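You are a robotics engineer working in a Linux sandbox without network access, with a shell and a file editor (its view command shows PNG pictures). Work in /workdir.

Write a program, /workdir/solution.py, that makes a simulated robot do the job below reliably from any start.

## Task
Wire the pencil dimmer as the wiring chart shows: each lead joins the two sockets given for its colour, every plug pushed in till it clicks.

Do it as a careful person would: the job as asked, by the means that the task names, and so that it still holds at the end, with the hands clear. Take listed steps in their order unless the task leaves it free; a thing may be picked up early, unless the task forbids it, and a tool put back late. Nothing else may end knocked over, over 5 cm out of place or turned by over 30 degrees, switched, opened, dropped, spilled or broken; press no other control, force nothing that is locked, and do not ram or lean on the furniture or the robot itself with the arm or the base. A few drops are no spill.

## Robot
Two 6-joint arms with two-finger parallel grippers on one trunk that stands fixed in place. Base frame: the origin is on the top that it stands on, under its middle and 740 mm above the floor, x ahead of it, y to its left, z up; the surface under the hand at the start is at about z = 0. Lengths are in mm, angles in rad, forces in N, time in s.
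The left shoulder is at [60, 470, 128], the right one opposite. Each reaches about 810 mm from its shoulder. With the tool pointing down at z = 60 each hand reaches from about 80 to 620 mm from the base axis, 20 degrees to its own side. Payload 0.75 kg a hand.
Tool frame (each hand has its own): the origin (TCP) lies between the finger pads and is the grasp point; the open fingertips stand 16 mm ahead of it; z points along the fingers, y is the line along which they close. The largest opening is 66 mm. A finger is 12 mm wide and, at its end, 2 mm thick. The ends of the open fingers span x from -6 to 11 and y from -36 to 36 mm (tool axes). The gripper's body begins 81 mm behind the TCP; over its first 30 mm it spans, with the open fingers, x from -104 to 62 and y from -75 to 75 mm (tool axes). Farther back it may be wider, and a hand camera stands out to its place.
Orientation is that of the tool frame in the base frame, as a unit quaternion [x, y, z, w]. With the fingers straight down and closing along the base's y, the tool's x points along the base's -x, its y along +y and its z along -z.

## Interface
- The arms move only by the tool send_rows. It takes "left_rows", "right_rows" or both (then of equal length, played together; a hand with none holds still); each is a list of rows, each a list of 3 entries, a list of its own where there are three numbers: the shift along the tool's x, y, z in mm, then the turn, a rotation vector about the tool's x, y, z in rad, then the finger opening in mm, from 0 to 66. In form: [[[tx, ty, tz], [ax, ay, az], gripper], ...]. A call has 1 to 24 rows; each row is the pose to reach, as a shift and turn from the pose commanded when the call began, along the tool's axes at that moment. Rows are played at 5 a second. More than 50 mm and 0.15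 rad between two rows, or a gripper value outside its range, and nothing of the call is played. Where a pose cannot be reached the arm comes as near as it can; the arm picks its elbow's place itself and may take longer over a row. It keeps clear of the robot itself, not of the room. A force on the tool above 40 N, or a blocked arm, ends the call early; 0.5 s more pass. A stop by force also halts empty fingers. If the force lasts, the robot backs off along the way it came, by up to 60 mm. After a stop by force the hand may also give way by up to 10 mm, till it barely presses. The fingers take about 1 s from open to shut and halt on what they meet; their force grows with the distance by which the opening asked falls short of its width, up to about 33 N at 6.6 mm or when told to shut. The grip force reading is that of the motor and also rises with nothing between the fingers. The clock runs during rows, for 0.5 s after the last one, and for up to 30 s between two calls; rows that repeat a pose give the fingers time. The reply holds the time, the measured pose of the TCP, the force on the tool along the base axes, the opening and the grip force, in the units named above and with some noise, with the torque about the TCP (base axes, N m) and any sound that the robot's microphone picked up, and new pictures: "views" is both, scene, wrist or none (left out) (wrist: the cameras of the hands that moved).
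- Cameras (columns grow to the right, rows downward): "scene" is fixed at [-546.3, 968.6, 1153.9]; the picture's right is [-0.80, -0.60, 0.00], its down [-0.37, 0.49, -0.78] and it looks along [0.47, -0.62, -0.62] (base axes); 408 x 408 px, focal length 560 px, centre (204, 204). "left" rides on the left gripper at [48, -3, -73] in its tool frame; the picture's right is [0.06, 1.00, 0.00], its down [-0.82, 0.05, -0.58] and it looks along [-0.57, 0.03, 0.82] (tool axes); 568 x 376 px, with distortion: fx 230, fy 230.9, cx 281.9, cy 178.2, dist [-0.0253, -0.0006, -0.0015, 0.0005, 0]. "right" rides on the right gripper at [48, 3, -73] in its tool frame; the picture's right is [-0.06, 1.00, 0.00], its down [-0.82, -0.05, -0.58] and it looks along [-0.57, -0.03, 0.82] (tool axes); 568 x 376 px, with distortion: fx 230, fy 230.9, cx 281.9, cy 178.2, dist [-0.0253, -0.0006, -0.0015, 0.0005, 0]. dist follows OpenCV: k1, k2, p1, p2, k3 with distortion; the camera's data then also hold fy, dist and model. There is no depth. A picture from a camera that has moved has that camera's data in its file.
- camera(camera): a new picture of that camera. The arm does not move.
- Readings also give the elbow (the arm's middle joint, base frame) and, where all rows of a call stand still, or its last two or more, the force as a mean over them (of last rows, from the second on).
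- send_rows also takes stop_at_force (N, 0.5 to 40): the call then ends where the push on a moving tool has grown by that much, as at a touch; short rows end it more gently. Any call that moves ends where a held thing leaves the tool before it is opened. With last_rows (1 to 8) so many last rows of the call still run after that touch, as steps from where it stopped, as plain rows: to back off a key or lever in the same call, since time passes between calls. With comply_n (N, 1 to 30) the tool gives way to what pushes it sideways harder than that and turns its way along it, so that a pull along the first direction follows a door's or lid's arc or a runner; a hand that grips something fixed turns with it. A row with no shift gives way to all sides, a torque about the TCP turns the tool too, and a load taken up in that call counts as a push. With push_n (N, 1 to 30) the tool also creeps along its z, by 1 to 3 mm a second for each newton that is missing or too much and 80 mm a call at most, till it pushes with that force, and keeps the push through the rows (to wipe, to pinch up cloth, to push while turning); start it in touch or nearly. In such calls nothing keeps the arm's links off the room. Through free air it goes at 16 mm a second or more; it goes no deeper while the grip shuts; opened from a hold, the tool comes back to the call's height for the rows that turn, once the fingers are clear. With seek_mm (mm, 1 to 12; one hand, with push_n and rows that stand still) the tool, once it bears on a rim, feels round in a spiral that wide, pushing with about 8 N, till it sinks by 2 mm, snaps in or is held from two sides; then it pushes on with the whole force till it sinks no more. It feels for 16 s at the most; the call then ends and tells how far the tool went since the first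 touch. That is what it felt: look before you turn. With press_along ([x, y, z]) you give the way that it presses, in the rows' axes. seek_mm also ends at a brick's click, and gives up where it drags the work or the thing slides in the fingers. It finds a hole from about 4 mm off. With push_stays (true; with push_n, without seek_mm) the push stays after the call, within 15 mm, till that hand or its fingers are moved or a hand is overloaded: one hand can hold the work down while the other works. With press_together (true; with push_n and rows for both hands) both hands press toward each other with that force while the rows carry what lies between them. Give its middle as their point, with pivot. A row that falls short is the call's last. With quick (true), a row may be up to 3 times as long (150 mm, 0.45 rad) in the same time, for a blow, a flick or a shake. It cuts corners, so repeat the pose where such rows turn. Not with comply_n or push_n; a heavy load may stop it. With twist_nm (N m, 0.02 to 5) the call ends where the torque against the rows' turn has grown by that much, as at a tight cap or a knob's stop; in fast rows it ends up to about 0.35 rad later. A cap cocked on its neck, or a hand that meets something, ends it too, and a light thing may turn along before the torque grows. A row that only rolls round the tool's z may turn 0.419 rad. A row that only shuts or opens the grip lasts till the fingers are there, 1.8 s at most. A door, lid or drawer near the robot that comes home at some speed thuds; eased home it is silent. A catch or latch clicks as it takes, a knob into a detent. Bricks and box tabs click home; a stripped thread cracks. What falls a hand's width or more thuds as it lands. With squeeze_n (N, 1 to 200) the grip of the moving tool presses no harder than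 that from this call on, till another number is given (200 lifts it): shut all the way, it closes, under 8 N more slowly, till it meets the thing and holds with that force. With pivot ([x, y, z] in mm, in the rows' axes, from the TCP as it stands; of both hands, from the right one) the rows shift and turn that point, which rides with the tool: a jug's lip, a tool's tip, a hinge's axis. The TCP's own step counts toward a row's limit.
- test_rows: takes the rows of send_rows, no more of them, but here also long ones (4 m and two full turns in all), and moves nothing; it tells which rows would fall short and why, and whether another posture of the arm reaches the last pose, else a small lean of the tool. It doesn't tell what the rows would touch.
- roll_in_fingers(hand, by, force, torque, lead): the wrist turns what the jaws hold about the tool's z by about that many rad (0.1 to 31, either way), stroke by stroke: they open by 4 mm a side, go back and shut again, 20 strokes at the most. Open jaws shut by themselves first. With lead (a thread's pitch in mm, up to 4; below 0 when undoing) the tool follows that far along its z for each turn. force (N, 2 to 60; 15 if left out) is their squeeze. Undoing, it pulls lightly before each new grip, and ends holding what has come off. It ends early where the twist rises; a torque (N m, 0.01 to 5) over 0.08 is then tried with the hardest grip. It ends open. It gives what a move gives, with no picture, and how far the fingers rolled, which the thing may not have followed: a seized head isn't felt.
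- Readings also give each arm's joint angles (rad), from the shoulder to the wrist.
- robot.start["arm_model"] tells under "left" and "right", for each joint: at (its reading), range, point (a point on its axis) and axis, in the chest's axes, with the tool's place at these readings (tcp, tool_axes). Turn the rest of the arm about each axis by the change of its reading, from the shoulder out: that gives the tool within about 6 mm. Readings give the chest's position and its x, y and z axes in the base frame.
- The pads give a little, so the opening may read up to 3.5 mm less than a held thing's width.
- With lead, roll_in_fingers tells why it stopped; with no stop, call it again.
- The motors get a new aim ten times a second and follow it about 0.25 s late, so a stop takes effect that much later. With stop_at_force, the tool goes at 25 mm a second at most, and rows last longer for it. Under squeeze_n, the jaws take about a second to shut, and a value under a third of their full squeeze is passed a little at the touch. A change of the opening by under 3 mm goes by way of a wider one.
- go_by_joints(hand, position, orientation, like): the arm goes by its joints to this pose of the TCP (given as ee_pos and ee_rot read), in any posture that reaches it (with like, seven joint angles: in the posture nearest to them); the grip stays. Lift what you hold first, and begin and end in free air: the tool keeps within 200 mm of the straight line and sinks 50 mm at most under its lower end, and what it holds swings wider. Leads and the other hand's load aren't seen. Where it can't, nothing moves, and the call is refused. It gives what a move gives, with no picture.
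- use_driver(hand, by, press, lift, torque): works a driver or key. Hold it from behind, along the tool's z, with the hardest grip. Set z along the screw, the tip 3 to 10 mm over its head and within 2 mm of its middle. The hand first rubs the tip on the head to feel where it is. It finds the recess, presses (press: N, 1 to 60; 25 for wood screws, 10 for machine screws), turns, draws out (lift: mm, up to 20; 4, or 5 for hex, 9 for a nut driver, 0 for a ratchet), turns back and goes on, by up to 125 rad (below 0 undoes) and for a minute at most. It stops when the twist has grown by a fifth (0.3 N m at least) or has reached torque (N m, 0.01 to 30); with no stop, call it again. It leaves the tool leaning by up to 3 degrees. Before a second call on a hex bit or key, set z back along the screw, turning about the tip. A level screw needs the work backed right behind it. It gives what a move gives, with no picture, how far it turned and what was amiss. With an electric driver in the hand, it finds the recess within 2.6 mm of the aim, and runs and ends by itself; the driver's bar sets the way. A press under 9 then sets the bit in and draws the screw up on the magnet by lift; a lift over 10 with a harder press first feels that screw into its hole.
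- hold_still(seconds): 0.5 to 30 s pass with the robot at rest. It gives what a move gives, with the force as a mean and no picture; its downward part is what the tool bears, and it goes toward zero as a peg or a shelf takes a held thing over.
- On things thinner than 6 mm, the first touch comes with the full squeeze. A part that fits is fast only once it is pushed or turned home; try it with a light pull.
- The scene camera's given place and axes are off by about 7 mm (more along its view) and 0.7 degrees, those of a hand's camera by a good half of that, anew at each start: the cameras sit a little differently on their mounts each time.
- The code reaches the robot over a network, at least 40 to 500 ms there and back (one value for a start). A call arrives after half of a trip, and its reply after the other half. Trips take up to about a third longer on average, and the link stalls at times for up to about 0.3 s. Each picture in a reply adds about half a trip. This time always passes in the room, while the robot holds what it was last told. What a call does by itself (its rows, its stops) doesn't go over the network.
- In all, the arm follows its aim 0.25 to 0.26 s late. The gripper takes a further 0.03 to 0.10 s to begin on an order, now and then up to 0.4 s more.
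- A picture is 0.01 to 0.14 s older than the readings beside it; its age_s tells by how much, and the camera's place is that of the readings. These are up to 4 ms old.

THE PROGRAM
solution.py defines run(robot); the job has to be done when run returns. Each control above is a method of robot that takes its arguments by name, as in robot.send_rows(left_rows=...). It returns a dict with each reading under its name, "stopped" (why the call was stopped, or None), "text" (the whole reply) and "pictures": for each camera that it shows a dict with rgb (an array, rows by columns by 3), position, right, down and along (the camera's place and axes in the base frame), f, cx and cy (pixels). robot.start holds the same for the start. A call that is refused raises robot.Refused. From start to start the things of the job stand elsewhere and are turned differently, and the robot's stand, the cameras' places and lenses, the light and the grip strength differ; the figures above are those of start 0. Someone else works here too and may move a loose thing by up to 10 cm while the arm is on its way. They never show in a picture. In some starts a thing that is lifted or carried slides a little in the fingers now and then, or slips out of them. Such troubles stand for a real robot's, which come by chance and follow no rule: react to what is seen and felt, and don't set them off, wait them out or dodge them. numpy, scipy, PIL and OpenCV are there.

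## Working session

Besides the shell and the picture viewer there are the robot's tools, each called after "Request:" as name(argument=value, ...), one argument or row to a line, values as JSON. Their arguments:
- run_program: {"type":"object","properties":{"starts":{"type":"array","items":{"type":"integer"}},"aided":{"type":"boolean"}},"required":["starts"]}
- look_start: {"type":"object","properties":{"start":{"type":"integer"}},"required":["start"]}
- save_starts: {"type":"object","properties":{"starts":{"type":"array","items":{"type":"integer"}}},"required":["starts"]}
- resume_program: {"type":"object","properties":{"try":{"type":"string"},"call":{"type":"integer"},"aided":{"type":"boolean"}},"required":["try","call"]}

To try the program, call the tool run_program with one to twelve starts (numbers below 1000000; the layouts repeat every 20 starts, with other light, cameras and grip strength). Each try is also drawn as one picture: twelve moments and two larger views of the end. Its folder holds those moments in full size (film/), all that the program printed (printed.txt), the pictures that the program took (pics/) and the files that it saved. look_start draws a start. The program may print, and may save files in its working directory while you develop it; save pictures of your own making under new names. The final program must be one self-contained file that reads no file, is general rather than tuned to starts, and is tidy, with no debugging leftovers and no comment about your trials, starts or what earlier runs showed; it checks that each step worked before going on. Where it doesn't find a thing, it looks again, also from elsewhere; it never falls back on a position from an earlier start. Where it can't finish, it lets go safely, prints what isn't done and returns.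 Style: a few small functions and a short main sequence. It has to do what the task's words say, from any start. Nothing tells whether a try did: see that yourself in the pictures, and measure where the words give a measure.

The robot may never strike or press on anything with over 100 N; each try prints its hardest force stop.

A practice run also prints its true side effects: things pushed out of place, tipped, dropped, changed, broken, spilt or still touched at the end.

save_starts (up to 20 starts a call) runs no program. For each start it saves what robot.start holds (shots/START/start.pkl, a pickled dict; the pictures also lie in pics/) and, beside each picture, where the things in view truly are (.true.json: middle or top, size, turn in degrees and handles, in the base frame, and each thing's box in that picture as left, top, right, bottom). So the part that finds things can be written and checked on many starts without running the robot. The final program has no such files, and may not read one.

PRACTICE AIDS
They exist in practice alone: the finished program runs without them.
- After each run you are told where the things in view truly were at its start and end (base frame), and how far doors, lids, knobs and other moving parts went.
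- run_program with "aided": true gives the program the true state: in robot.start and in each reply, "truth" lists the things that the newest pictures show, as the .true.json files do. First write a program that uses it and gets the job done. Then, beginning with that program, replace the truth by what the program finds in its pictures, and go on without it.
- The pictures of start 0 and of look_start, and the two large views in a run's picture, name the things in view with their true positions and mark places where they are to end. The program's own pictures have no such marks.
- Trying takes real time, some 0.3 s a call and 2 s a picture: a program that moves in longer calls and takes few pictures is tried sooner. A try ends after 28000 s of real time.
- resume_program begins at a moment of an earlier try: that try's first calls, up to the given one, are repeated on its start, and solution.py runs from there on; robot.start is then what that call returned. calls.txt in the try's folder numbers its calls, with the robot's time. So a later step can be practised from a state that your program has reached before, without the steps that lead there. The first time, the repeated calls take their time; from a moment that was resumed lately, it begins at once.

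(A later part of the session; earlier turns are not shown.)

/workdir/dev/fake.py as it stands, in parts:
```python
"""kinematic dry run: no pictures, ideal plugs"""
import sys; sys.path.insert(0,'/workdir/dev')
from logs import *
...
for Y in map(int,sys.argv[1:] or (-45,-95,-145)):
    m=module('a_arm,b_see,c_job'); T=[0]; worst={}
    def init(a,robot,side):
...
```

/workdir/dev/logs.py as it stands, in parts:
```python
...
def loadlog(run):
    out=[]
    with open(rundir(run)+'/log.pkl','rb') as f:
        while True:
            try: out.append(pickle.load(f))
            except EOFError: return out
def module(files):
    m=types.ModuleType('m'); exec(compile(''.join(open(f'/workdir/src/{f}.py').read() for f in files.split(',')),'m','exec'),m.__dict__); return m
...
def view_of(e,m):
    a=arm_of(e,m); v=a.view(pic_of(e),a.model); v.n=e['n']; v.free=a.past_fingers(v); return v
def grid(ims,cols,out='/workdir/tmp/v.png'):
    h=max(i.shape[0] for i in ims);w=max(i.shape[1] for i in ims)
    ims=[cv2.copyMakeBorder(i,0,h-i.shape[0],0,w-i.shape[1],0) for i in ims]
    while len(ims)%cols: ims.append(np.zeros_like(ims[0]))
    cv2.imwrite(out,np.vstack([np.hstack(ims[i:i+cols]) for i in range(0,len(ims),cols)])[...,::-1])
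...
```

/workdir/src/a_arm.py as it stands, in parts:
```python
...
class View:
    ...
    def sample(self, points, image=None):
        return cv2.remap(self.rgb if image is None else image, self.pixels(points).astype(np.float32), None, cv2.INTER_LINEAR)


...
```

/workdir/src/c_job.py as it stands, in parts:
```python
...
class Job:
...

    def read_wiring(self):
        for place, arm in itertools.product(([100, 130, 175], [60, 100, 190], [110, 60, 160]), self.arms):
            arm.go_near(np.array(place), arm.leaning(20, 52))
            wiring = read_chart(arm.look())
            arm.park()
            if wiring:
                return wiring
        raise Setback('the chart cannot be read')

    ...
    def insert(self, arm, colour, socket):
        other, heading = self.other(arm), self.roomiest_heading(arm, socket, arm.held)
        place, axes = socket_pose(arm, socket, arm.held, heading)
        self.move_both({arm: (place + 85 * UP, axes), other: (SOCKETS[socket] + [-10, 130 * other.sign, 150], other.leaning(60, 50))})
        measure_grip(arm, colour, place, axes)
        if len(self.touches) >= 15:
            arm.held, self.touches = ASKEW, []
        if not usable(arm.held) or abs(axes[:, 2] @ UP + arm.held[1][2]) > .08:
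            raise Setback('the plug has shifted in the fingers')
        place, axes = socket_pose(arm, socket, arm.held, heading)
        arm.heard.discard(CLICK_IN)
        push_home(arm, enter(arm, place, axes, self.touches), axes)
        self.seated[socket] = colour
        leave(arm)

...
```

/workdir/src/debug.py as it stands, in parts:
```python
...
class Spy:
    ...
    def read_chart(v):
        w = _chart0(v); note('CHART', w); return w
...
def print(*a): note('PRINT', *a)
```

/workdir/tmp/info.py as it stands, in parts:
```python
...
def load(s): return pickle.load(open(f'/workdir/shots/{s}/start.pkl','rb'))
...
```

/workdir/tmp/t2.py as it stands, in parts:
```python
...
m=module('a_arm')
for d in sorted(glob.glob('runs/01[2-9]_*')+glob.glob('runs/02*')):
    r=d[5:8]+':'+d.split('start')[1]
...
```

Request:
run_program(
  starts=[1,3,4,8,9,10,11,12,14,15,16,19],
  aided=true,
)

```text
start 1: the program ran to its end; ended at 764 s after 541 calls; force stops 0; side effects: none; picture: runs/016_start1/film.png
truly, at the start (base frame, mm): red patch lead middle [231.0, 239.0, 15.0]; red banana plug middle [210.0, 146.0, 18.0], turned 178.0 degrees; red banana plug middle [252.0, 146.0, 18.0], turned 178.0 degrees; yellow patch lead middle [229.0, -430.0, 15.0]; yellow banana plug middle [209.0, -337.0, 18.0], turned 178.0 degrees; yellow banana plug middle [251.0, -337.0, 18.0], turned 178.0 degrees; green patch lead middle [329.0, 239.0, 15.0]; green banana plug middle [308.0, 146.0, 18.0], turned 178.0 degrees; green banana plug middle [350.0, 146.0, 18.0], turned 178.0 degrees; blue patch lead middle [327.0, -430.0, 15.0]; blue banana plug middle [307.0, -337.0, 18.0], turned 178.0 degrees; blue banana plug middle [349.0, -337.0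, 18.0], turned 178.0 degrees; orange patch lead middle [427.0, 239.0, 15.0]; orange banana plug middle [406.0, 146.0, 18.0], turned 178.0 degrees; orange banana plug middle [448.0, 146.0, 18.0], turned 178.0 degrees; black patch lead middle [425.0, -430.0, 15.0]
truly, at the end (base frame, mm): red patch lead middle [361.0, 44.0, 76.0]; red banana plug middle [296.0, 55.0, 46.0], turned 135.0 degrees; red banana plug middle [360.0, 55.0, 46.0], turned 155.0 degrees; yellow patch lead middle [337.0, -76.0, 86.0]; yellow banana plug middle [296.0, -6.0, 46.0], turned 147.0 degrees; yellow banana plug middle [296.0, -126.0, 46.0], turned -1.0 degrees; green patch lead middle [324.0, -124.0, 68.0]; green banana plug middle [296.0, -65.0, 46.0], turned 180.0 degrees; green banana plug middle [296.0, -186.0, 46.0], turned -12.0 degrees; blue patch lead middle [364.0, -257.0, 77.0]; blue banana plug middle [296.0, -245.0, 46.0], turned 10.0 degrees; blue banana plug middle [360.0, -246.0, 46.0], turned -33.0 degrees; orange patch lead middle [398.0, -122.0, 66.0]; orange banana plug middle [360.0, -66.0, 46.0], turned 150.0 degrees; orange banana plug middle [360.0, -186.0, 46.0], turned -13.0 degrees; black patch lead middle [387.0, -89.0, 82.0]

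start 3: the program ran to its end; ended at 741 s after 548 calls; force stops 0; side effects: none; picture: runs/016_start3/film.png
truly, at the start (base frame, mm): red patch lead middle [240.0, 239.0, 15.0]; red banana plug middle [217.0, 146.0, 18.0], turned 177.0 degrees; red banana plug middle [259.0, 145.0, 18.0], turned 177.0 degrees; yellow patch lead middle [229.0, -430.0, 15.0]; yellow banana plug middle [209.0, -337.0, 18.0], turned 177.0 degrees; yellow banana plug middle [251.0, -338.0, 18.0], turned 177.0 degrees; green patch lead middle [337.0, 237.0, 15.0]; green banana plug middle [315.0, 144.0, 18.0], turned 177.0 degrees; green banana plug middle [357.0, 144.0, 18.0], turned 177.0 degrees; blue patch lead middle [327.0, -432.0, 15.0]; blue banana plug middle [307.0, -338.0, 18.0], turned 177.0 degrees; blue banana plug middle [349.0, -339.0, 18.0], turned 177.0 degrees; orange patch lead middle [435.0, 236.0, 15.0]; orange banana plug middle [413.0, 143.0, 18.0], turned 177.0 degrees; orange banana plug middle [455.0, 142.0, 18.0], turned 177.0 degrees; black patch lead middle [424.0, -433.0, 15.0]
truly, at the end (base frame, mm): red patch lead middle [366.0, 45.0, 75.0]; red banana plug middle [302.0, 53.0, 46.0], turned 134.0 degrees; red banana plug middle [366.0, 53.0, 46.0], turned 173.0 degrees; yellow patch lead middle [340.0, -78.0, 86.0]; yellow banana plug middle [301.0, -7.0, 46.0], turned 144.0 degrees; yellow banana plug middle [299.0, -127.0, 46.0], turned -1.0 degrees; green patch lead middle [326.0, -125.0, 68.0]; green banana plug middle [300.0, -67.0, 46.0], turned 178.0 degrees; green banana plug middle [298.0, -187.0, 46.0], turned -11.0 degrees; blue patch lead middle [366.0, -257.0, 76.0]; blue banana plug middle [297.0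, -247.0, 46.0], turned 9.0 degrees; blue banana plug middle [361.0, -248.0, 46.0], turned -10.0 degrees; orange patch lead middle [400.0, -125.0, 65.0]; orange banana plug middle [364.0, -68.0, 46.0], turned 148.0 degrees; orange banana plug middle [362.0, -188.0, 46.0], turned -8.0 degrees; black patch lead middle [388.0, -90.0, 77.0]

start 4: the program ran to its end; ended at 739 s after 549 calls; force stops 0; side effects: none; picture: runs/016_start4/film.png
truly, at the start (base frame, mm): red patch lead middle [237.0, 240.0, 15.0]; red banana plug middle [216.0, 146.0, 18.0], turned 178.0 degrees; red banana plug middle [258.0, 146.0, 18.0], turned 178.0 degrees; yellow patch lead middle [237.0, -430.0, 15.0]; yellow banana plug middle [216.0, -336.0, 18.0], turned 178.0 degrees; yellow banana plug middle [258.0, -336.0, 18.0], turned 178.0 degrees; green patch lead middle [335.0, 240.0, 15.0]; green banana plug middle [314.0, 146.0, 18.0], turned 178.0 degrees; green banana plug middle [356.0, 146.0, 18.0], turned 178.0 degrees; blue patch lead middle [335.0, -430.0, 15.0]; blue banana plug middle [314.0, -336.0, 18.0], turned 178.0 degrees; blue banana plug middle [356.0, -336.0, 18.0], turned 178.0 degrees; orange patch lead middle [433.0, 240.0, 15.0]; orange banana plug middle [412.0, 146.0, 18.0], turned 178.0 degrees; orange banana plug middle [454.0, 146.0, 18.0], turned 178.0 degrees; black patch lead middle [433.0, -430.0, 15.0]
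truly, at the end (base frame, mm): red patch lead middle [367.0, 51.0, 78.0]; red banana plug middle [303.0, 55.0, 46.0], turned 134.0 degrees; red banana plug middle [366.0, 55.0, 46.0], turned 163.0 degrees; yellow patch lead middle [343.0, -75.0, 86.0]; yellow banana plug middle [303.0, -5.0, 46.0], turned 145.0 degrees; yellow banana plug middle [303.0, -125.0, 46.0], turned 1.0 degrees; green patch lead middle [330.0, -121.0, 68.0]; green banana plug middle [303.0, -65.0, 46.0], turned 179.0 degrees; green banana plug middle [303.0, -185.0, 46.0], turned -3.0 degrees; blue patch lead middle [366.0, -240.0, 78.0]; blue banana plug middle [303.0, -245.0, 46.0], turned 5.0 degrees; blue banana plug middle [367.0, -245.0, 46.0], turned 12.0 degrees; orange patch lead middle [404.0, -121.0, 65.0]; orange banana plug middle [367.0, -65.0, 46.0], turned 150.0 degrees; orange banana plug middle [367.0, -185.0, 46.0], turned -13.0 degrees; black patch lead middle [391.0, -87.0, 76.0]

start 8: the program ran to its end; ended at 730 s after 524 calls; force stops 0; side effects: none; picture: runs/016_start8/film.png
truly, at the start (base frame, mm): red patch lead middle [237.0, 240.0, 15.0]; red banana plug middle [216.0, 146.0, 18.0], turned 178.0 degrees; red banana plug middle [258.0, 146.0, 18.0], turned 178.0 degrees; yellow patch lead middle [237.0, -430.0, 15.0]; yellow banana plug middle [216.0, -336.0, 18.0], turned 178.0 degrees; yellow banana plug middle [258.0, -336.0, 18.0], turned 178.0 degrees; green patch lead middle [335.0, 240.0, 15.0]; green banana plug middle [314.0, 146.0, 18.0], turned 178.0 degrees; green banana plug middle [356.0, 146.0, 18.0], turned 178.0 degrees; blue patch lead middle [335.0, -430.0, 15.0]; blue banana plug middle [314.0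, -336.0, 18.0], turned 178.0 degrees; blue banana plug middle [356.0, -336.0, 18.0], turned 178.0 degrees; orange patch lead middle [433.0, 240.0, 15.0]; orange banana plug middle [412.0, 146.0, 18.0], turned 178.0 degrees; orange banana plug middle [454.0, 146.0, 18.0], turned 178.0 degrees; black patch lead middle [433.0, -430.0, 15.0]
truly, at the end (base frame, mm): red patch lead middle [367.0, 48.0, 76.0]; red banana plug middle [303.0, 55.0, 46.0], turned 135.0 degrees; red banana plug middle [367.0, 55.0, 46.0], turned 162.0 degrees; yellow patch lead middle [343.0, -76.0, 86.0]; yellow banana plug middle [303.0, -5.0, 46.0], turned 147.0 degrees; yellow banana plug middle [303.0, -125.0, 46.0], turned 0.0 degrees; green patch lead middle [332.0, -124.0, 68.0]; green banana plug middle [303.0, -65.0, 46.0], turned -180.0 degrees; green banana plug middle [303.0, -185.0, 46.0], turned -13.0 degrees; blue patch lead middle [372.0, -255.0, 76.0]; blue banana plug middle [303.0, -245.0, 46.0], turned 10.0 degrees; blue banana plug middle [367.0, -245.0, 46.0], turned -21.0 degrees; orange patch lead middle [405.0, -122.0, 66.0]; orange banana plug middle [367.0, -65.0, 46.0], turned 149.0 degrees; orange banana plug middle [367.0, -185.0, 46.0], turned -14.0 degrees; black patch lead middle [393.0, -89.0, 82.0]

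start 9: the program ran to its end; ended at 876 s after 529 calls; force stops 0; side effects: none; picture: runs/016_start9/film.png
truly, at the start (base frame, mm): red patch lead middle [237.0, 240.0, 15.0]; red banana plug middle [216.0, 147.0, 18.0], turned 178.0 degrees; red banana plug middle [258.0, 147.0, 18.0], turned 178.0 degrees; yellow patch lead middle [237.0, -429.0, 15.0]; yellow banana plug middle [216.0, -336.0, 18.0], turned 178.0 degrees; yellow banana plug middle [258.0, -336.0, 18.0], turned 178.0 degrees; green patch lead middle [335.0, 240.0, 15.0]; green banana plug middle [314.0, 147.0, 18.0], turned 178.0 degrees; green banana plug middle [356.0, 147.0, 18.0], turned 178.0 degrees; blue patch lead middle [335.0, -430.0, 15.0]; blue banana plug middle [314.0, -336.0, 18.0], turned 178.0 degrees; blue banana plug middle [356.0, -336.0, 18.0], turned 178.0 degrees; orange patch lead middle [433.0, 240.0, 15.0]; orange banana plug middle [412.0, 147.0, 18.0], turned 178.0 degrees; orange banana plug middle [454.0, 147.0, 18.0], turned 178.0 degrees; black patch lead middle [433.0, -429.0, 15.0]
truly, at the end (base frame, mm): red patch lead middle [363.0, 81.0, 85.0]; red banana plug middle [367.0, 55.0, 46.0], turned -27.0 degrees; red banana plug middle [303.0, 55.0, 46.0], turned 135.0 degrees; yellow patch lead middle [344.0, -75.0, 85.0]; yellow banana plug middle [303.0, -5.0, 46.0], turned 147.0 degrees; yellow banana plug middle [303.0, -125.0, 46.0], turned 0.0 degrees; green patch lead middle [331.0, -122.0, 68.0]; green banana plug middle [303.0, -65.0, 46.0], turned 179.0 degrees; green banana plug middle [303.0, -185.0, 47.0], turned -11.0 degrees; blue patch lead middle [366.0, -243.0, 78.0]; blue banana plug middle [303.0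, -245.0, 46.0], turned 6.0 degrees; blue banana plug middle [367.0, -245.0, 46.0], turned -3.0 degrees; orange patch lead middle [405.0, -122.0, 65.0]; orange banana plug middle [367.0, -65.0, 46.0], turned 149.0 degrees; orange banana plug middle [367.0, -185.0, 46.0], turned -11.0 degrees; black patch lead middle [394.0, -89.0, 81.0]

start 10: the program ran to its end; ended at 773 s after 542 calls; force stops 0; side effects: none; picture: runs/016_start10/film.png
truly, at the start (base frame, mm): red patch lead middle [237.0, 240.0, 15.0]; red banana plug middle [216.0, 146.0, 18.0], turned 178.0 degrees; red banana plug middle [258.0, 146.0, 18.0], turned 178.0 degrees; yellow patch lead middle [237.0, -430.0, 15.0]; yellow banana plug middle [216.0, -336.0, 18.0], turned 178.0 degrees; yellow banana plug middle [258.0, -336.0, 18.0], turned 178.0 degrees; green patch lead middle [335.0, 240.0, 15.0]; green banana plug middle [314.0, 146.0, 18.0], turned 178.0 degrees; green banana plug middle [356.0, 146.0, 18.0], turned 178.0 degrees; blue patch lead middle [335.0, -430.0, 15.0]; blue banana plug middle [314.0, -336.0, 18.0], turned 178.0 degrees; blue banana plug middle [356.0, -336.0, 18.0], turned 178.0 degrees; orange patch lead middle [433.0, 240.0, 15.0]; orange banana plug middle [412.0, 146.0, 18.0], turned 178.0 degrees; orange banana plug middle [454.0, 146.0, 18.0], turned 178.0 degrees; black patch lead middle [433.0, -430.0, 15.0]
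truly, at the end (base frame, mm): red patch lead middle [368.0, 49.0, 79.0]; red banana plug middle [303.0, 55.0, 46.0], turned 134.0 degrees; red banana plug middle [367.0, 55.0, 46.0], turned 163.0 degrees; yellow patch lead middle [344.0, -75.0, 86.0]; yellow banana plug middle [303.0, -5.0, 46.0], turned 146.0 degrees; yellow banana plug middle [303.0, -125.0, 46.0], turned 0.0 degrees; green patch lead middle [332.0, -123.0, 68.0]; green banana plug middle [303.0, -65.0, 46.0], turned 180.0 degrees; green banana plug middle [302.0, -185.0, 46.0], turned -12.0 degrees; blue patch lead middle [372.0, -254.0, 79.0]; blue banana plug middle [303.0, -245.0, 46.0], turned 10.0 degrees; blue banana plug middle [366.0, -245.0, 46.0], turned -4.0 degrees; orange patch lead middle [404.0, -122.0, 66.0]; orange banana plug middle [367.0, -65.0, 46.0], turned 150.0 degrees; orange banana plug middle [367.0, -185.0, 46.0], turned -13.0 degrees; black patch lead middle [394.0, -89.0, 82.0]

start 11: the program ran to its end; ended at 692 s after 526 calls; force stops 0; side effects: none; picture: runs/016_start11/film.png
truly, at the start (base frame, mm): red patch lead middle [237.0, 190.0, 15.0]; red banana plug middle [216.0, 97.0, 18.0], turned 178.0 degrees; red banana plug middle [258.0, 97.0, 18.0], turned 178.0 degrees; yellow patch lead middle [237.0, -479.0, 15.0]; yellow banana plug middle [216.0, -386.0, 18.0], turned 178.0 degrees; yellow banana plug middle [258.0, -386.0, 18.0], turned 178.0 degrees; green patch lead middle [335.0, 190.0, 15.0]; green banana plug middle [314.0, 97.0, 18.0], turned 178.0 degrees; green banana plug middle [356.0, 97.0, 18.0], turned 178.0 degrees; blue patch lead middle [335.0, -480.0, 15.0]; blue banana plug middle [314.0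, -386.0, 18.0], turned 178.0 degrees; blue banana plug middle [356.0, -386.0, 18.0], turned 178.0 degrees; orange patch lead middle [433.0, 190.0, 15.0]; orange banana plug middle [412.0, 97.0, 18.0], turned 178.0 degrees; orange banana plug middle [454.0, 97.0, 18.0], turned 178.0 degrees; black patch lead middle [433.0, -479.0, 15.0]
truly, at the end (base frame, mm): red patch lead middle [368.0, -2.0, 79.0]; red banana plug middle [303.0, 5.0, 46.0], turned 135.0 degrees; red banana plug middle [367.0, 5.0, 46.0], turned -164.0 degrees; yellow patch lead middle [345.0, -124.0, 84.0]; yellow banana plug middle [303.0, -55.0, 46.0], turned 146.0 degrees; yellow banana plug middle [303.0, -175.0, 46.0], turned 0.0 degrees; green patch lead middle [326.0, -182.0, 65.0]; green banana plug middle [303.0, -115.0, 46.0], turned 91.0 degrees; green banana plug middle [303.0, -235.0, 46.0], turned -12.0 degrees; blue patch lead middle [366.0, -292.0, 78.0]; blue banana plug middle [303.0, -295.0, 46.0], turned 0.0 degrees; blue banana plug middle [367.0, -295.0, 46.0], turned 17.0 degrees; orange patch lead middle [405.0, -169.0, 64.0]; orange banana plug middle [367.0, -115.0, 46.0], turned 150.0 degrees; orange banana plug middle [367.0, -235.0, 46.0], turned -16.0 degrees; black patch lead middle [397.0, -134.0, 76.0]

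start 12: the program ran to its end; ended at 872 s after 637 calls; force stops 0; side effects: none; picture: runs/016_start12/film.png
truly, at the start (base frame, mm): red patch lead middle [237.0, 240.0, 15.0]; red banana plug middle [216.0, 147.0, 18.0], turned 178.0 degrees; red banana plug middle [258.0, 147.0, 18.0], turned 178.0 degrees; yellow patch lead middle [237.0, -429.0, 15.0]; yellow banana plug middle [216.0, -336.0, 18.0], turned 178.0 degrees; yellow banana plug middle [258.0, -336.0, 18.0], turned 178.0 degrees; green patch lead middle [335.0, 240.0, 15.0]; green banana plug middle [314.0, 147.0, 18.0], turned 178.0 degrees; green banana plug middle [356.0, 147.0, 18.0], turned 178.0 degrees; blue patch lead middle [335.0, -430.0, 15.0]; blue banana plug middle [314.0, -336.0, 18.0], turned 178.0 degrees; blue banana plug middle [356.0, -336.0, 18.0], turned 178.0 degrees; orange patch lead middle [433.0, 240.0, 15.0]; orange banana plug middle [412.0, 147.0, 18.0], turned 178.0 degrees; orange banana plug middle [454.0, 147.0, 18.0], turned 178.0 degrees; black patch lead middle [433.0, -429.0, 15.0]
truly, at the end (base frame, mm): red patch lead middle [371.0, 70.0, 79.0]; red banana plug middle [302.0, 55.0, 46.0], turned 135.0 degrees; red banana plug middle [366.0, 55.0, 46.0], turned -153.0 degrees; yellow patch lead middle [344.0, -75.0, 85.0]; yellow banana plug middle [302.0, -5.0, 46.0], turned 140.0 degrees; yellow banana plug middle [302.0, -125.0, 46.0], turned 0.0 degrees; green patch lead middle [330.0, -123.0, 68.0]; green banana plug middle [302.0, -65.0, 46.0], turned -179.0 degrees; green banana plug middle [302.0, -185.0, 47.0], turned -12.0 degrees; blue patch lead middle [368.0, -262.0, 73.0]; blue banana plug middle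 [302.0, -245.0, 47.0], turned 5.0 degrees; blue banana plug middle [366.0, -245.0, 46.0], turned -28.0 degrees; orange patch lead middle [404.0, -120.0, 65.0]; orange banana plug middle [366.0, -65.0, 46.0], turned 150.0 degrees; orange banana plug middle [366.0, -185.0, 46.0], turned -13.0 degrees; black patch lead middle [395.0, -84.0, 76.0]

start 14: the program ran to its end; ended at 828 s after 561 calls; force stops 0; side effects: none; picture: runs/016_start14/film.png
truly, at the start (base frame, mm): red patch lead middle [228.0, 238.0, 15.0]; red banana plug middle [207.0, 145.0, 18.0], turned 178.0 degrees; red banana plug middle [249.0, 145.0, 18.0], turned 178.0 degrees; yellow patch lead middle [226.0, -431.0, 15.0]; yellow banana plug middle [205.0, -338.0, 18.0], turned 178.0 degrees; yellow banana plug middle [247.0, -338.0, 18.0], turned 178.0 degrees; green patch lead middle [326.0, 238.0, 15.0]; green banana plug middle [305.0, 145.0, 18.0], turned 178.0 degrees; green banana plug middle [347.0, 144.0, 18.0], turned 178.0 degrees; blue patch lead middle [324.0, -432.0, 15.0]; blue banana plug middle [303.0, -338.0, 18.0], turned 178.0 degrees; blue banana plug middle [345.0, -339.0, 18.0], turned 178.0 degrees; orange patch lead middle [424.0, 237.0, 15.0]; orange banana plug middle [403.0, 144.0, 18.0], turned 178.0 degrees; orange banana plug middle [445.0, 144.0, 18.0], turned 178.0 degrees; black patch lead middle [422.0, -432.0, 15.0]
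truly, at the end (base frame, mm): red patch lead middle [358.0, 45.0, 78.0]; red banana plug middle [293.0, 53.0, 46.0], turned 134.0 degrees; red banana plug middle [357.0, 53.0, 46.0], turned 177.0 degrees; yellow patch lead middle [335.0, -76.0, 85.0]; yellow banana plug middle [293.0, -7.0, 46.0], turned 142.0 degrees; yellow banana plug middle [292.0, -127.0, 46.0], turned 0.0 degrees; green patch lead middle [322.0, -126.0, 68.0]; green banana plug middle [292.0, -67.0, 46.0], turned 180.0 degrees; green banana plug middle [292.0, -187.0, 46.0], turned -14.0 degrees; blue patch lead middle [354.0, -244.0, 77.0]; blue banana plug middle [292.0, -247.0, 46.0], turned 10.0 degrees; blue banana plug middle [356.0, -247.0, 46.0], turned 14.0 degrees; orange patch lead middle [394.0, -123.0, 65.0]; orange banana plug middle [356.0, -67.0, 46.0], turned 149.0 degrees; orange banana plug middle [356.0, -187.0, 46.0], turned -15.0 degrees; black patch lead middle [393.0, -76.0, 68.0]

start 15: the program ran to its end; ended at 811 s after 550 calls; force stops 0; side effects: none; picture: runs/016_start15/film.png
truly, at the start (base frame, mm): red patch lead middle [236.0, 236.0, 15.0]; red banana plug middle [257.0, 143.0, 18.0], turned 178.0 degrees; yellow patch lead middle [233.0, -433.0, 15.0]; yellow banana plug middle [255.0, -340.0, 18.0], turned 178.0 degrees; green patch lead middle [334.0, 236.0, 15.0]; green banana plug middle [313.0, 143.0, 18.0], turned 178.0 degrees; green banana plug middle [355.0, 143.0, 18.0], turned 178.0 degrees; blue patch lead middle [331.0, -433.0, 15.0]; blue banana plug middle [311.0, -340.0, 18.0], turned 178.0 degrees; blue banana plug middle [353.0, -340.0, 18.0], turned 178.0 degrees; orange patch lead middle [432.0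, 235.0, 15.0]; orange banana plug middle [411.0, 142.0, 18.0], turned 178.0 degrees; orange banana plug middle [453.0, 142.0, 18.0], turned 178.0 degrees; black patch lead middle [429.0, -434.0, 15.0]; black banana plug middle [409.0, -341.0, 18.0], turned 178.0 degrees; black banana plug middle [451.0, -341.0, 18.0], turned 178.0 degrees
truly, at the end (base frame, mm): red patch lead middle [367.0, 43.0, 80.0]; red banana plug middle [301.0, 51.0, 46.0], turned 134.0 degrees; red banana plug middle [365.0, 51.0, 46.0], turned 173.0 degrees; yellow patch lead middle [343.0, -78.0, 86.0]; yellow banana plug middle [301.0, -9.0, 46.0], turned 146.0 degrees; yellow banana plug middle [301.0, -129.0, 46.0], turned 0.0 degrees; green patch lead middle [329.0, -127.0, 68.0]; green banana plug middle [301.0, -69.0, 46.0], turned 179.0 degrees; green banana plug middle [300.0, -189.0, 46.0], turned -13.0 degrees; blue patch lead middle [363.0, -248.0, 77.0]; blue banana plug middle [300.0, -249.0, 46.0], turned 9.0 degrees; blue banana plug middle [364.0, -249.0, 46.0], turned -14.0 degrees; orange patch lead middle [402.0, -126.0, 65.0]; orange banana plug middle [365.0, -69.0, 46.0], turned 149.0 degrees; orange banana plug middle [364.0, -189.0, 46.0], turned -13.0 degrees; black patch lead middle [401.0, -79.0, 68.0]

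start 16: the program ran to its end; ended at 833 s after 561 calls; force stops 0; side effects: none; picture: runs/016_start16/film.png
truly, at the start (base frame, mm): red patch lead middle [237.0, 240.0, 15.0]; red banana plug middle [258.0, 147.0, 18.0], turned 178.0 degrees; yellow patch lead middle [237.0, -429.0, 15.0]; yellow banana plug middle [258.0, -336.0, 18.0], turned 178.0 degrees; green patch lead middle [335.0, 240.0, 15.0]; green banana plug middle [314.0, 147.0, 18.0], turned 178.0 degrees; green banana plug middle [356.0, 147.0, 18.0], turned 178.0 degrees; blue patch lead middle [335.0, -430.0, 15.0]; blue banana plug middle [314.0, -336.0, 18.0], turned 178.0 degrees; blue banana plug middle [356.0, -336.0, 18.0], turned 178.0 degrees; orange patch lead middle [433.0, 240.0, 15.0]; orange banana plug middle [412.0, 147.0, 18.0], turned 178.0 degrees; orange banana plug middle [454.0, 147.0, 18.0], turned 178.0 degrees; black patch lead middle [433.0, -429.0, 15.0]; black banana plug middle [412.0, -336.0, 18.0], turned 178.0 degrees; dimmer panel middle [335.0, -95.0, 38.0], turned -90.0 degrees
truly, at the end (base frame, mm): red patch lead middle [365.0, 50.0, 76.0]; red banana plug middle [302.0, 55.0, 46.0], turned 136.0 degrees; red banana plug middle [366.0, 56.0, 46.0], turned 169.0 degrees; yellow patch lead middle [345.0, -74.0, 85.0]; yellow banana plug middle [302.0, -5.0, 46.0], turned 145.0 degrees; yellow banana plug middle [303.0, -125.0, 46.0], turned 1.0 degrees; green patch lead middle [330.0, -122.0, 68.0]; green banana plug middle [302.0, -65.0, 46.0], turned -179.0 degrees; green banana plug middle [303.0, -185.0, 46.0], turned -10.0 degrees; blue patch lead middle [371.0, -256.0, 75.0]; blue banana plug middle [303.0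, -245.0, 46.0], turned 9.0 degrees; blue banana plug middle [367.0, -244.0, 46.0], turned -30.0 degrees; orange patch lead middle [404.0, -120.0, 66.0]; orange banana plug middle [366.0, -64.0, 46.0], turned 148.0 degrees; orange banana plug middle [367.0, -184.0, 46.0], turned -12.0 degrees; black patch lead middle [402.0, -74.0, 68.0]

start 19: the program ran to its end; ended at 709 s after 534 calls; force stops 0; side effects: none; picture: runs/016_start19/film.png
truly, at the start (base frame, mm): red patch lead middle [237.0, 190.0, 15.0]; red banana plug middle [216.0, 97.0, 18.0], turned 178.0 degrees; red banana plug middle [258.0, 97.0, 18.0], turned 178.0 degrees; yellow patch lead middle [237.0, -479.0, 15.0]; yellow banana plug middle [216.0, -386.0, 18.0], turned 178.0 degrees; yellow banana plug middle [258.0, -386.0, 18.0], turned 178.0 degrees; green patch lead middle [335.0, 190.0, 15.0]; green banana plug middle [314.0, 97.0, 18.0], turned 178.0 degrees; green banana plug middle [356.0, 97.0, 18.0], turned 178.0 degrees; blue patch lead middle [335.0, -480.0, 15.0]; blue banana plug middle [314.0, -386.0, 18.0], turned 178.0 degrees; blue banana plug middle [356.0, -386.0, 18.0], turned 178.0 degrees; orange patch lead middle [433.0, 190.0, 15.0]; orange banana plug middle [412.0, 97.0, 18.0], turned 178.0 degrees; orange banana plug middle [454.0, 97.0, 18.0], turned 178.0 degrees; black patch lead middle [433.0, -479.0, 15.0]
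truly, at the end (base frame, mm): red patch lead middle [368.0, -6.0, 77.0]; red banana plug middle [303.0, 5.0, 46.0], turned 132.0 degrees; red banana plug middle [367.0, 6.0, 46.0], turned 165.0 degrees; yellow patch lead middle [344.0, -125.0, 85.0]; yellow banana plug middle [303.0, -55.0, 46.0], turned 139.0 degrees; yellow banana plug middle [303.0, -175.0, 46.0], turned 0.0 degrees; green patch lead middle [326.0, -182.0, 65.0]; green banana plug middle [303.0, -115.0, 46.0], turned 96.0 degrees; green banana plug middle [303.0, -235.0, 46.0], turned -20.0 degrees; blue patch lead middle [365.0, -289.0, 76.0]; blue banana plug middle [303.0, -295.0, 46.0], turned 1.0 degrees; blue banana plug middle [367.0, -295.0, 46.0], turned -9.0 degrees; orange patch lead middle [405.0, -172.0, 66.0]; orange banana plug middle [367.0, -115.0, 46.0], turned 150.0 degrees; orange banana plug middle [367.0, -235.0, 47.0], turned -18.0 degrees; black patch lead middle [394.0, -139.0, 82.0]
```

```bash
cd /workdir && python3 dev/sum.py 16 | sed 's/ SNAP/!/g; s/the plug has shifted in the fingers/shift/' | cut -c1-330
```

```text
016_start1 chart none chart ok 
  orange: |29 .90 .88 .70 .85 1.05 |68 1.24 1.28 1.32 |85 1.36 e0p1! |105 1.22 e0p2! 
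  black: |133 .95 .91 .65 1.19 1.30 |146 1.01 1.30 1.30 |163 1.37 e0p2! |182 1.25 e0p1! 
  green: |203 1.25 1.22 .70 1.20 1.23 |216 .92 1.30 1.32 1.33 |235 1.26 e1p1! |255 1.15 e0p2! 
  yellow: |284 .99 .87 .60 1.00 1.17 |297 1.00 1.18 1.25 1.26 |316 1.38 e0p3! |336 1.31 e0p1! 
  blue: |357 1.23 1.19 .65 1.25 1.28 |370 .99 1.22 1.28 1.26 |389 1.23 e0p1! |410 1.12 1.13 1.14 |424 |426 1.24 e0p2! 
  red: |450 1.29 1.28 .71 1.23 1.18 |463 .83 1.33 1.34 1.35 |482 1.38 e0p1! |502 1.33 1.42 1.40 |516 |518 1.31 e0p2! 
  PRINT Not wired: nothing 
  cpu 111.13207190099999
016_start10 chart ok 
  orange: |26 .82 .78 .69 .76 1.05 |65 1.25 1.30 1.33 |82 1.31 e0p2! |101 1.31 e0p3! 
  black: |130 .95 .83 .63 1.19 1.33 |143 .99 1.33 1.33 1.30 |162 1.19 e0p2! |181 1.24 e0p2! 
  green: |203 1.14 1.12 .67 1.10 1.17 |216 1.02 1.35 1.36 |233 1.25 e0p2! |253 1.19 e0p3! 
  yellow: |282 1.04 .72 .67 1.08 1.18 |295 .99 1.13 1.15 |312 1.27 e0p2! |332 1.36 e0p2! 
  blue: |353 1.27 1.24 .72 1.29 1.34 |366 1.05 1.21 1.22 |383 1.28 e0p2! |413 1.16 1.20 1.19 |427 |429 1.21 e0p2! 
  red: |453 1.18 1.16 .67 1.13 1.14 |466 .99 1.36 1.37 1.39 |485 1.32 e0p3! |506 1.30 1.31 1.27 |520 |522 1.28 e0p2! 
  PRINT Not wired: nothing 
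  cpu 109.467105691
016_start11 chart ok 
  orange: |26 .88 .82 .72 .84 1.05 |65 1.12 1.28 1.28 |82 1.36 e0p2! |110 1.28 e0p1! 
  black: |132 1.03 .94 .69 1.19 1.32 |145 .88 1.46 1.46 1.44 |164 1.27 e0p2! |183 1.30 e0p1! 
  green: |203 1.20 1.18 .75 1.15 1.18 |216 .91 1.27 1.24 |233 1.32 e0p1! |252 1.20 e0p1! 
  yellow: |273 .98 .73 .66 1.04 1.20 |286 1.01 1.32 1.31 1.33 |305 1.37 e0p3! |325 1.31 e0p1! 
  blue: |345 1.24 1.23 .72 1.28 1.31 |358 .94 1.21 1.37 1.31 |377 1.31 e1p1! |398 1.01 1.10 .97 |412 |414 1.32 e0p1! 
  red: |435 1.27 1.23 .73 1.12 1.19 |448 1.09 1.30 1.32 1.35 |467 1.40 e0p1! |486 1.39 1.45 1.35 |500 |502 1.24 e0p2! 
  PRINT Not wired: nothing 
  cpu 112.102423929
016_start12 chart ok 
  orange: |26 .88 .83 .69 .86 1.08 |65 1.12 1.18 1.24 |82 1.29 e0p2! |105 1.23 e0p3! 
  black: |135 .71 .72 .63 1.04 1.23 |148 .99 1.28 1.28 |165 1.26 e0p2! |185 1.26 e1p2! 
  green: |215 1.17 1.14 .70 1.13 1.19 |228 .96 1.18 1.23 |245 1.24 e0p2! |265 1.16 e0p2! 
  yellow: |287 .95 .88 .62 1.00 1.15 |300 1.08 1.11 1.13 |317 1.32 e0p1! |339 1.25 e0p1! 
  blue: |360 1.10 1.09 .66 1.20 1.29 |373 1.12 1.26 1.26 |390 1.23 e1p2! |411 .94 .92 .99 |425 |427 1.14 **the pin does not find the hole** |483 1.13 e0p7! 
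  red: |514 1.21 1.13 .61 1.15 1.16 |553 .98 1.26 1.27 1.32 |572 1.33 e0p1! |592 1.25 1.35 1.28 |606 |608 1.29 e0p3! 
  PRINT Not wired: nothing 
  cpu 110.498523083
016_start14 chart ok 
  orange: |26 .85 .80 .70 .80 1.04 |65 1.24 1.30 1.34 |82 1.32 e0p2! |101 1.38 e0p3! 
  black: |125 .91 .84 .61 1.17 1.29 |138 1.13 1.24 1.25 |155 1.31 e0p2! |175 1.33 e0p2! 
  green: |196 1.17 1.15 .67 1.13 1.24 |209 1.11 1.33 1.35 |226 1.25 e0p1! |244 1.22 e0p2! 
  yellow: |272 1.04 .98 .67 1.08 1.23 |285 1.01 1.19 1.22 |302 1.31 e0p1! |320 1.32 e2p1! 
  blue: |356 1.25 1.22 .71 1.28 1.33 |369 1.05 1.25 1.25 |386 1.33 e0p2! |407 1.13 1.16 1.22 |421 |423 1.32 e1p2! 
  red: |462 1.23 1.23 .66 1.15 1.12 |475 1.16 1.35 1.36 1.39 |494 1.32 e0p2! |523 1.29 1.34 1.27 |537 |539 1.25 e0p3! 
  PRINT Not wired: nothing 
  cpu 106.877859825
016_start15 chart ok 
  orange: |26 .93 .86 .74 .86 1.10 |65 1.14 1.21 1.26 |82 1.34 e0p2! |103 1.27 e0p1! 
  black: |125 .71 .70 .65 .99 1.21 |138 1.13 1.44 1.40 |155 1.31 e0p2! |177 1.25 e0p1! 
  green: |197 1.19 1.18 .72 1.13 1.15 |210 .95 1.18 1.23 |227 1.22 e1p2! |254 1.20 e0p2! 
  yellow: |276 .94 .79 .58 1.02 1.14 |289 1.09 1.22 1.26 |306 1.40 e0p2! |335 1.30 e0p1! 
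  blue: |357 1.10 1.04 .65 1.21 1.27 |370 .98 1.36 1.40 1.34 |389 1.25 e0p1! |408 .91 .85 .92 |422 |424 1.24 e0p4! 
  red: |454 1.28 1.25 .72 1.19 1.17 |467 .81 1.22 1.23 1.29 |486 1.38 e0p1! |504 1.32 1.35 1.29 |518 |520 1.28 e0p5! 
  PRINT Not wired: nothing 
  cpu 106.204687695
016_start16 chart none chart none chart ok 
  orange: |32 .88 .82 .69 .85 1.05 |71 1.27 1.32 1.37 |88 1.33 e0p2! |109 1.28 e0p4! 
  black: |134 .96 .90 .70 1.15 1.31 |147 1.10 1.39 1.36 |164 1.28 e0p2! |183 1.31 e1p2! 
  green: |205 1.21 1.19 .72 1.19 1.21 |218 .95 1.39 1.39 1.42 |237 1.23 e0p2! |256 1.29 e0p3! 
  yellow: |285 1.00 .83 .62 1.05 1.20 |298 1.23 1.33 1.35 |315 1.39 e0p2! |334 1.41 e0p2! 
  blue: |355 1.27 1.27 .75 1.35 1.37 |368 1.20 1.36 1.32 |385 1.36 e1p2! |416 1.24 1.23 1.28 |430 |432 1.29 e0p2! 
  red: |464 1.25 1.26 .69 1.21 1.15 |477 .90 1.39 1.42 1.45 |496 1.40 e0p1! |515 1.34 1.42 1.32 |529 |531 1.29 e0p3! 
  PRINT Not wired: nothing 
  cpu 107.754228242
016_start19 chart none chart ok 
  orange: |29 .85 .81 .67 .84 1.06 |68 1.18 1.24 1.30 |85 1.35 e0p2! |105 1.29 e0p2! 
  black: |127 .91 .83 .59 1.13 1.30 |140 .92 1.20 1.28 1.31 |159 1.29 e0p1! |179 1.31 e0p1! 
  green: |199 1.18 1.16 .70 1.17 1.16 |212 1.23 1.27 1.31 |229 1.26 e0p1! |248 1.19 e0p1! 
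  yellow: |268 .95 .89 .64 1.00 1.18 |281 .83 1.04 1.12 |298 1.30 e0p2! |318 1.29 e0p1! 
  blue: |338 1.18 1.13 .68 1.23 1.26 |351 .87 1.21 1.23 1.21 |370 1.23 e0p1! |390 1.10 1.09 1.15 |404 |406 1.23 e1p1! 
  red: |436 1.24 1.23 .68 1.18 1.13 |449 1.00 1.26 1.27 1.31 |468 1.36 e0p3! |497 1.28 1.33 1.28 |511 |513 1.32 e0p2! 
  PRINT Not wired: nothing 
  cpu 105.935496138
016_start3 chart none chart none chart ok 
  orange: |32 .94 .89 .76 .90 1.19 |71 1.27 1.31 1.34 |88 1.32 e0p2! |110 1.32 e0p1! 
  black: |130 .94 .86 .67 1.20 1.34 |143 1.01 1.42 1.37 |160 1.33 e0p2! |180 1.31 e1p1! 
  green: |208 1.23 1.21 .73 1.18 1.26 |221 .96 1.31 1.33 1.36 |240 1.26 e0p1! |259 1.27 e0p1! 
  yellow: |280 1.08 1.02 .67 1.09 1.22 |293 1.01 1.25 1.34 1.34 |312 1.37 e0p1! |331 1.34 e0p1! 
  blue: |351 1.26 1.24 .73 1.27 1.33 |364 1.02 1.37 1.41 1.36 |383 1.32 e0p1! |402 1.23 1.17 1.25 |416 |418 1.25 e0p2! 
  red: |447 1.28 1.26 .73 1.20 1.18 |460 .84 1.32 1.29 1.35 |479 1.35 e0p2! |502 1.36 1.44 1.37 |516 |518 1.32 e0p2! 
  PRINT Not wired: nothing 
  cpu 109.491905803
016_start4 chart ok 
  orange: |26 .83 .78 .63 .80 .99 |65 1.23 1.28 1.32 |82 1.29 e0p2! |104 1.29 e0p1! 
  black: |124 .88 .83 .66 1.11 1.30 |137 .83 1.25 1.30 1.30 |156 1.30 e0p1! |177 1.25 e1p1! 
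  green: |198 1.17 1.13 .65 1.14 1.13 |211 1.21 1.26 1.30 |228 1.26 e0p2! |249 1.17 e0p2! 
  yellow: |279 .98 .92 .67 1.03 1.19 |292 .78 1.01 1.12 1.13 |311 1.30 e0p2! |331 1.30 e0p2! 
  blue: |354 1.19 1.17 .70 1.22 1.30 |367 .92 1.20 1.23 |384 1.18 e0p3! |412 1.07 1.07 1.14 |426 |428 1.31 e1p1! 
  red: |457 1.19 1.15 .66 1.14 1.11 |470 .84 1.32 1.32 1.35 |489 1.32 e0p3! |510 1.29 1.31 1.27 |524 |526 1.29 e0p3! 
  PRINT Not wired: nothing 
  cpu 111.08471229199999
016_start8 chart ok 
  orange: |26 .86 .81 .66 .83 1.09 |65 1.20 1.27 1.30 |82 1.31 e0p2! |102 1.27 e0p2! 
  black: |131 .90 .85 .61 1.19 1.27 |144 .99 1.30 1.28 |161 1.29 e0p1! |180 1.21 e0p2! 
  green: |201 1.18 1.16 .66 1.15 1.21 |214 .89 1.26 1.30 1.31 |233 1.20 e0p2! |254 1.18 e0p2! 
  yellow: |276 1.04 .91 .64 1.08 1.19 |289 .93 1.19 1.29 1.29 |308 1.32 e0p1! |327 1.31 e0p1! 
  blue: |347 1.20 1.19 .68 1.24 1.31 |360 .95 1.27 1.26 |377 1.30 e0p2! |397 1.06 1.04 1.13 |411 |413 1.29 e1p2! 
  red: |436 1.23 1.21 .66 1.15 1.19 |449 .89 1.25 1.28 1.32 |468 1.36 e0p2! |487 1.32 1.33 1.29 |501 |503 1.31 e0p2! 
  PRINT Not wired: nothing 
  cpu 110.315496258
016_start9 chart none chart ok 
  orange: |29 .80 .77 .64 .79 .97 |68 1.19 1.27 1.30 |85 1.29 e0p2! |106 1.26 e0p2! 
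  black: |127 .81 .79 .65 1.14 1.30 |140 1.11 1.30 1.30 |157 1.31 e0p2! |177 1.29 e1p2! 
  green: |199 1.19 1.16 .64 1.16 1.18 |212 1.21 1.29 1.33 |229 1.26 e0p1! |247 1.21 e0p2! 
  yellow: |268 1.01 .87 .64 1.02 1.19 |281 1.09 1.18 1.20 |298 1.34 e0p2! |319 1.35 e0p2! 
  blue: |343 1.23 1.18 .68 1.25 1.32 |356 1.09 1.18 1.21 |373 1.31 e0p2! |402 1.12 1.05 1.08 |416 |418 1.26 e0p3! 
  red: |442 1.24 .95 .62 1.19 1.15 |455 1.14 1.29 1.33 |472 1.33 e0p2! |492 1.36 1.34 1.18 |506 |508 1.21 e0p2! 
  PRINT Not wired: nothing 
  cpu 106.58359199899999
```

View /workdir/runs/016_start12/film.png

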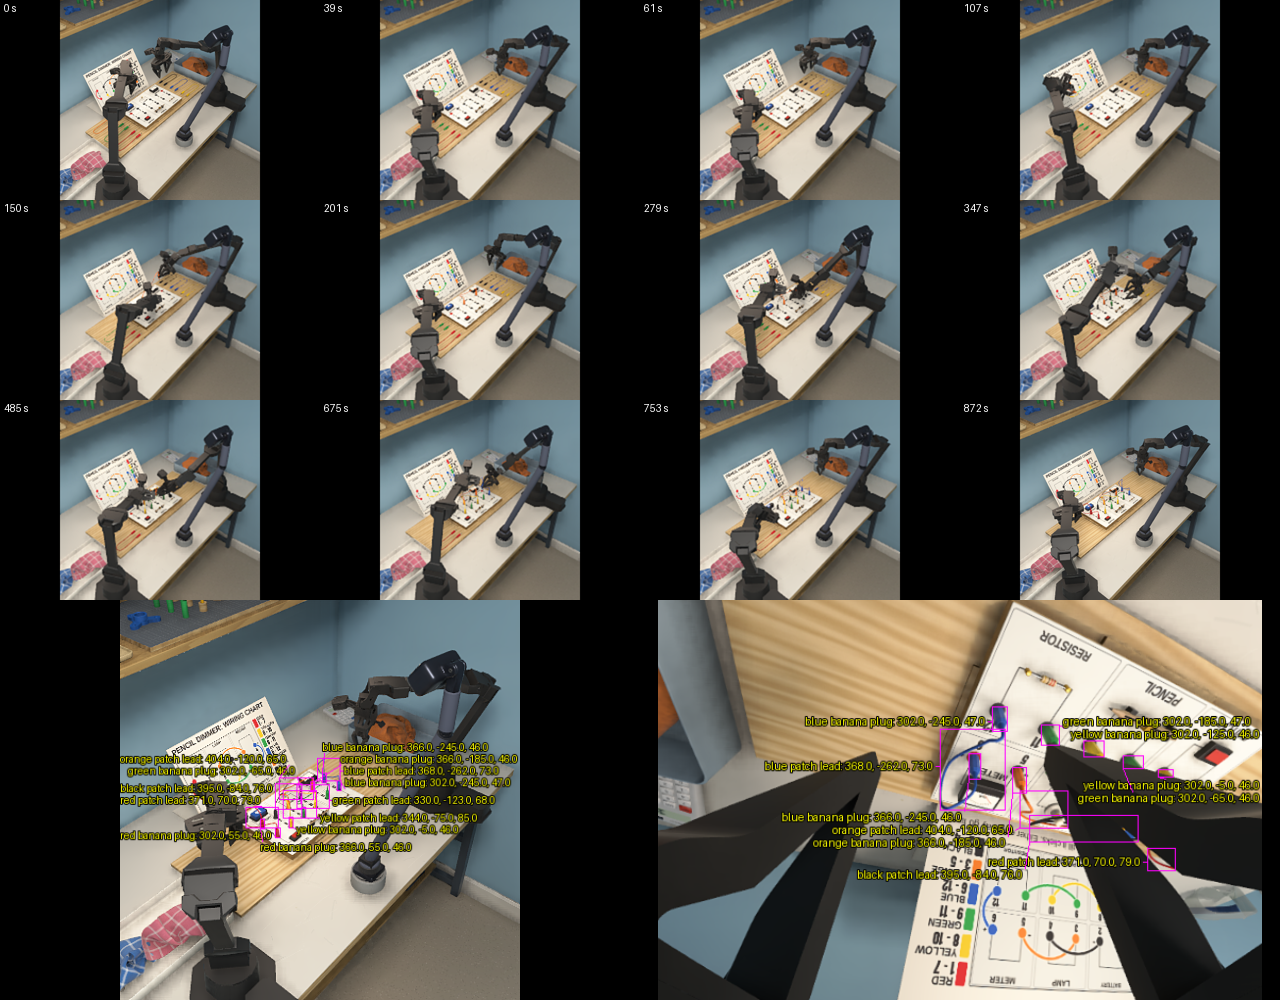

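```bash
cd /workdir && cat > tmp/c1.py <<'E'
import sys; sys.path.insert(0,'/workdir/dev')
from logs import *
import os
m=module('a_arm,b_see')
C=pickle.load(open('tmp/charts.pkl','rb')) if os.path.exists('tmp/charts.pkl') else {}
for d in sorted(glob.glob('runs/01[4-9]_*')+glob.glob('runs/02*')):
    r=d[5:8]+':'+d.split('start')[1]
    if r in C or not os.path.exists(d+'/log.pkl'): continue
    C[r]=[e for e in loadlog(r) if 'side' in e and 'read_wiring' in e['tag']]
pickle.dump(C,open('tmp/charts.pkl','wb'))
ims=[]
for r,E in C.items():
    for e in E:
        v=view_of(e,m); w=m.read_chart(v)
        if not w and r.startswith('016'):
            up, left = np.mgrid[20:230:1.5, 330:-150:-1.5]
            flat = v.sample(np.dstack([m.CHART_FOOT + up * np.sin(m.CHART_LEAN), left, up * np.cos(m.CHART_LEAN)]), np.where(v.free[..., None], v.rgb, 255).astype(np.uint8))
            im=cv2.resize(flat[::-1],None,fx=1.8,fy=1.8); cv2.putText(im,r+e['side'],(5,15),0,.5,(255,0,255),1); ims.append(im)
grid(ims,2); print(len(ims))
E
python3 tmp/c1.py; ls runs/016_start1; cat runs/016_start1/printed.txt | head; head -5 runs/016_start1/calls.txt
```

```text
7
calls.txt
film
film.png
finds.pkl
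log.pkl
notes.txt
pics
printed.txt
solution.py
1 1.7 s send_rows
2 3.2 s send_rows
3 3.4 s camera
4 6.2 s send_rows
5 6.3 s camera
```

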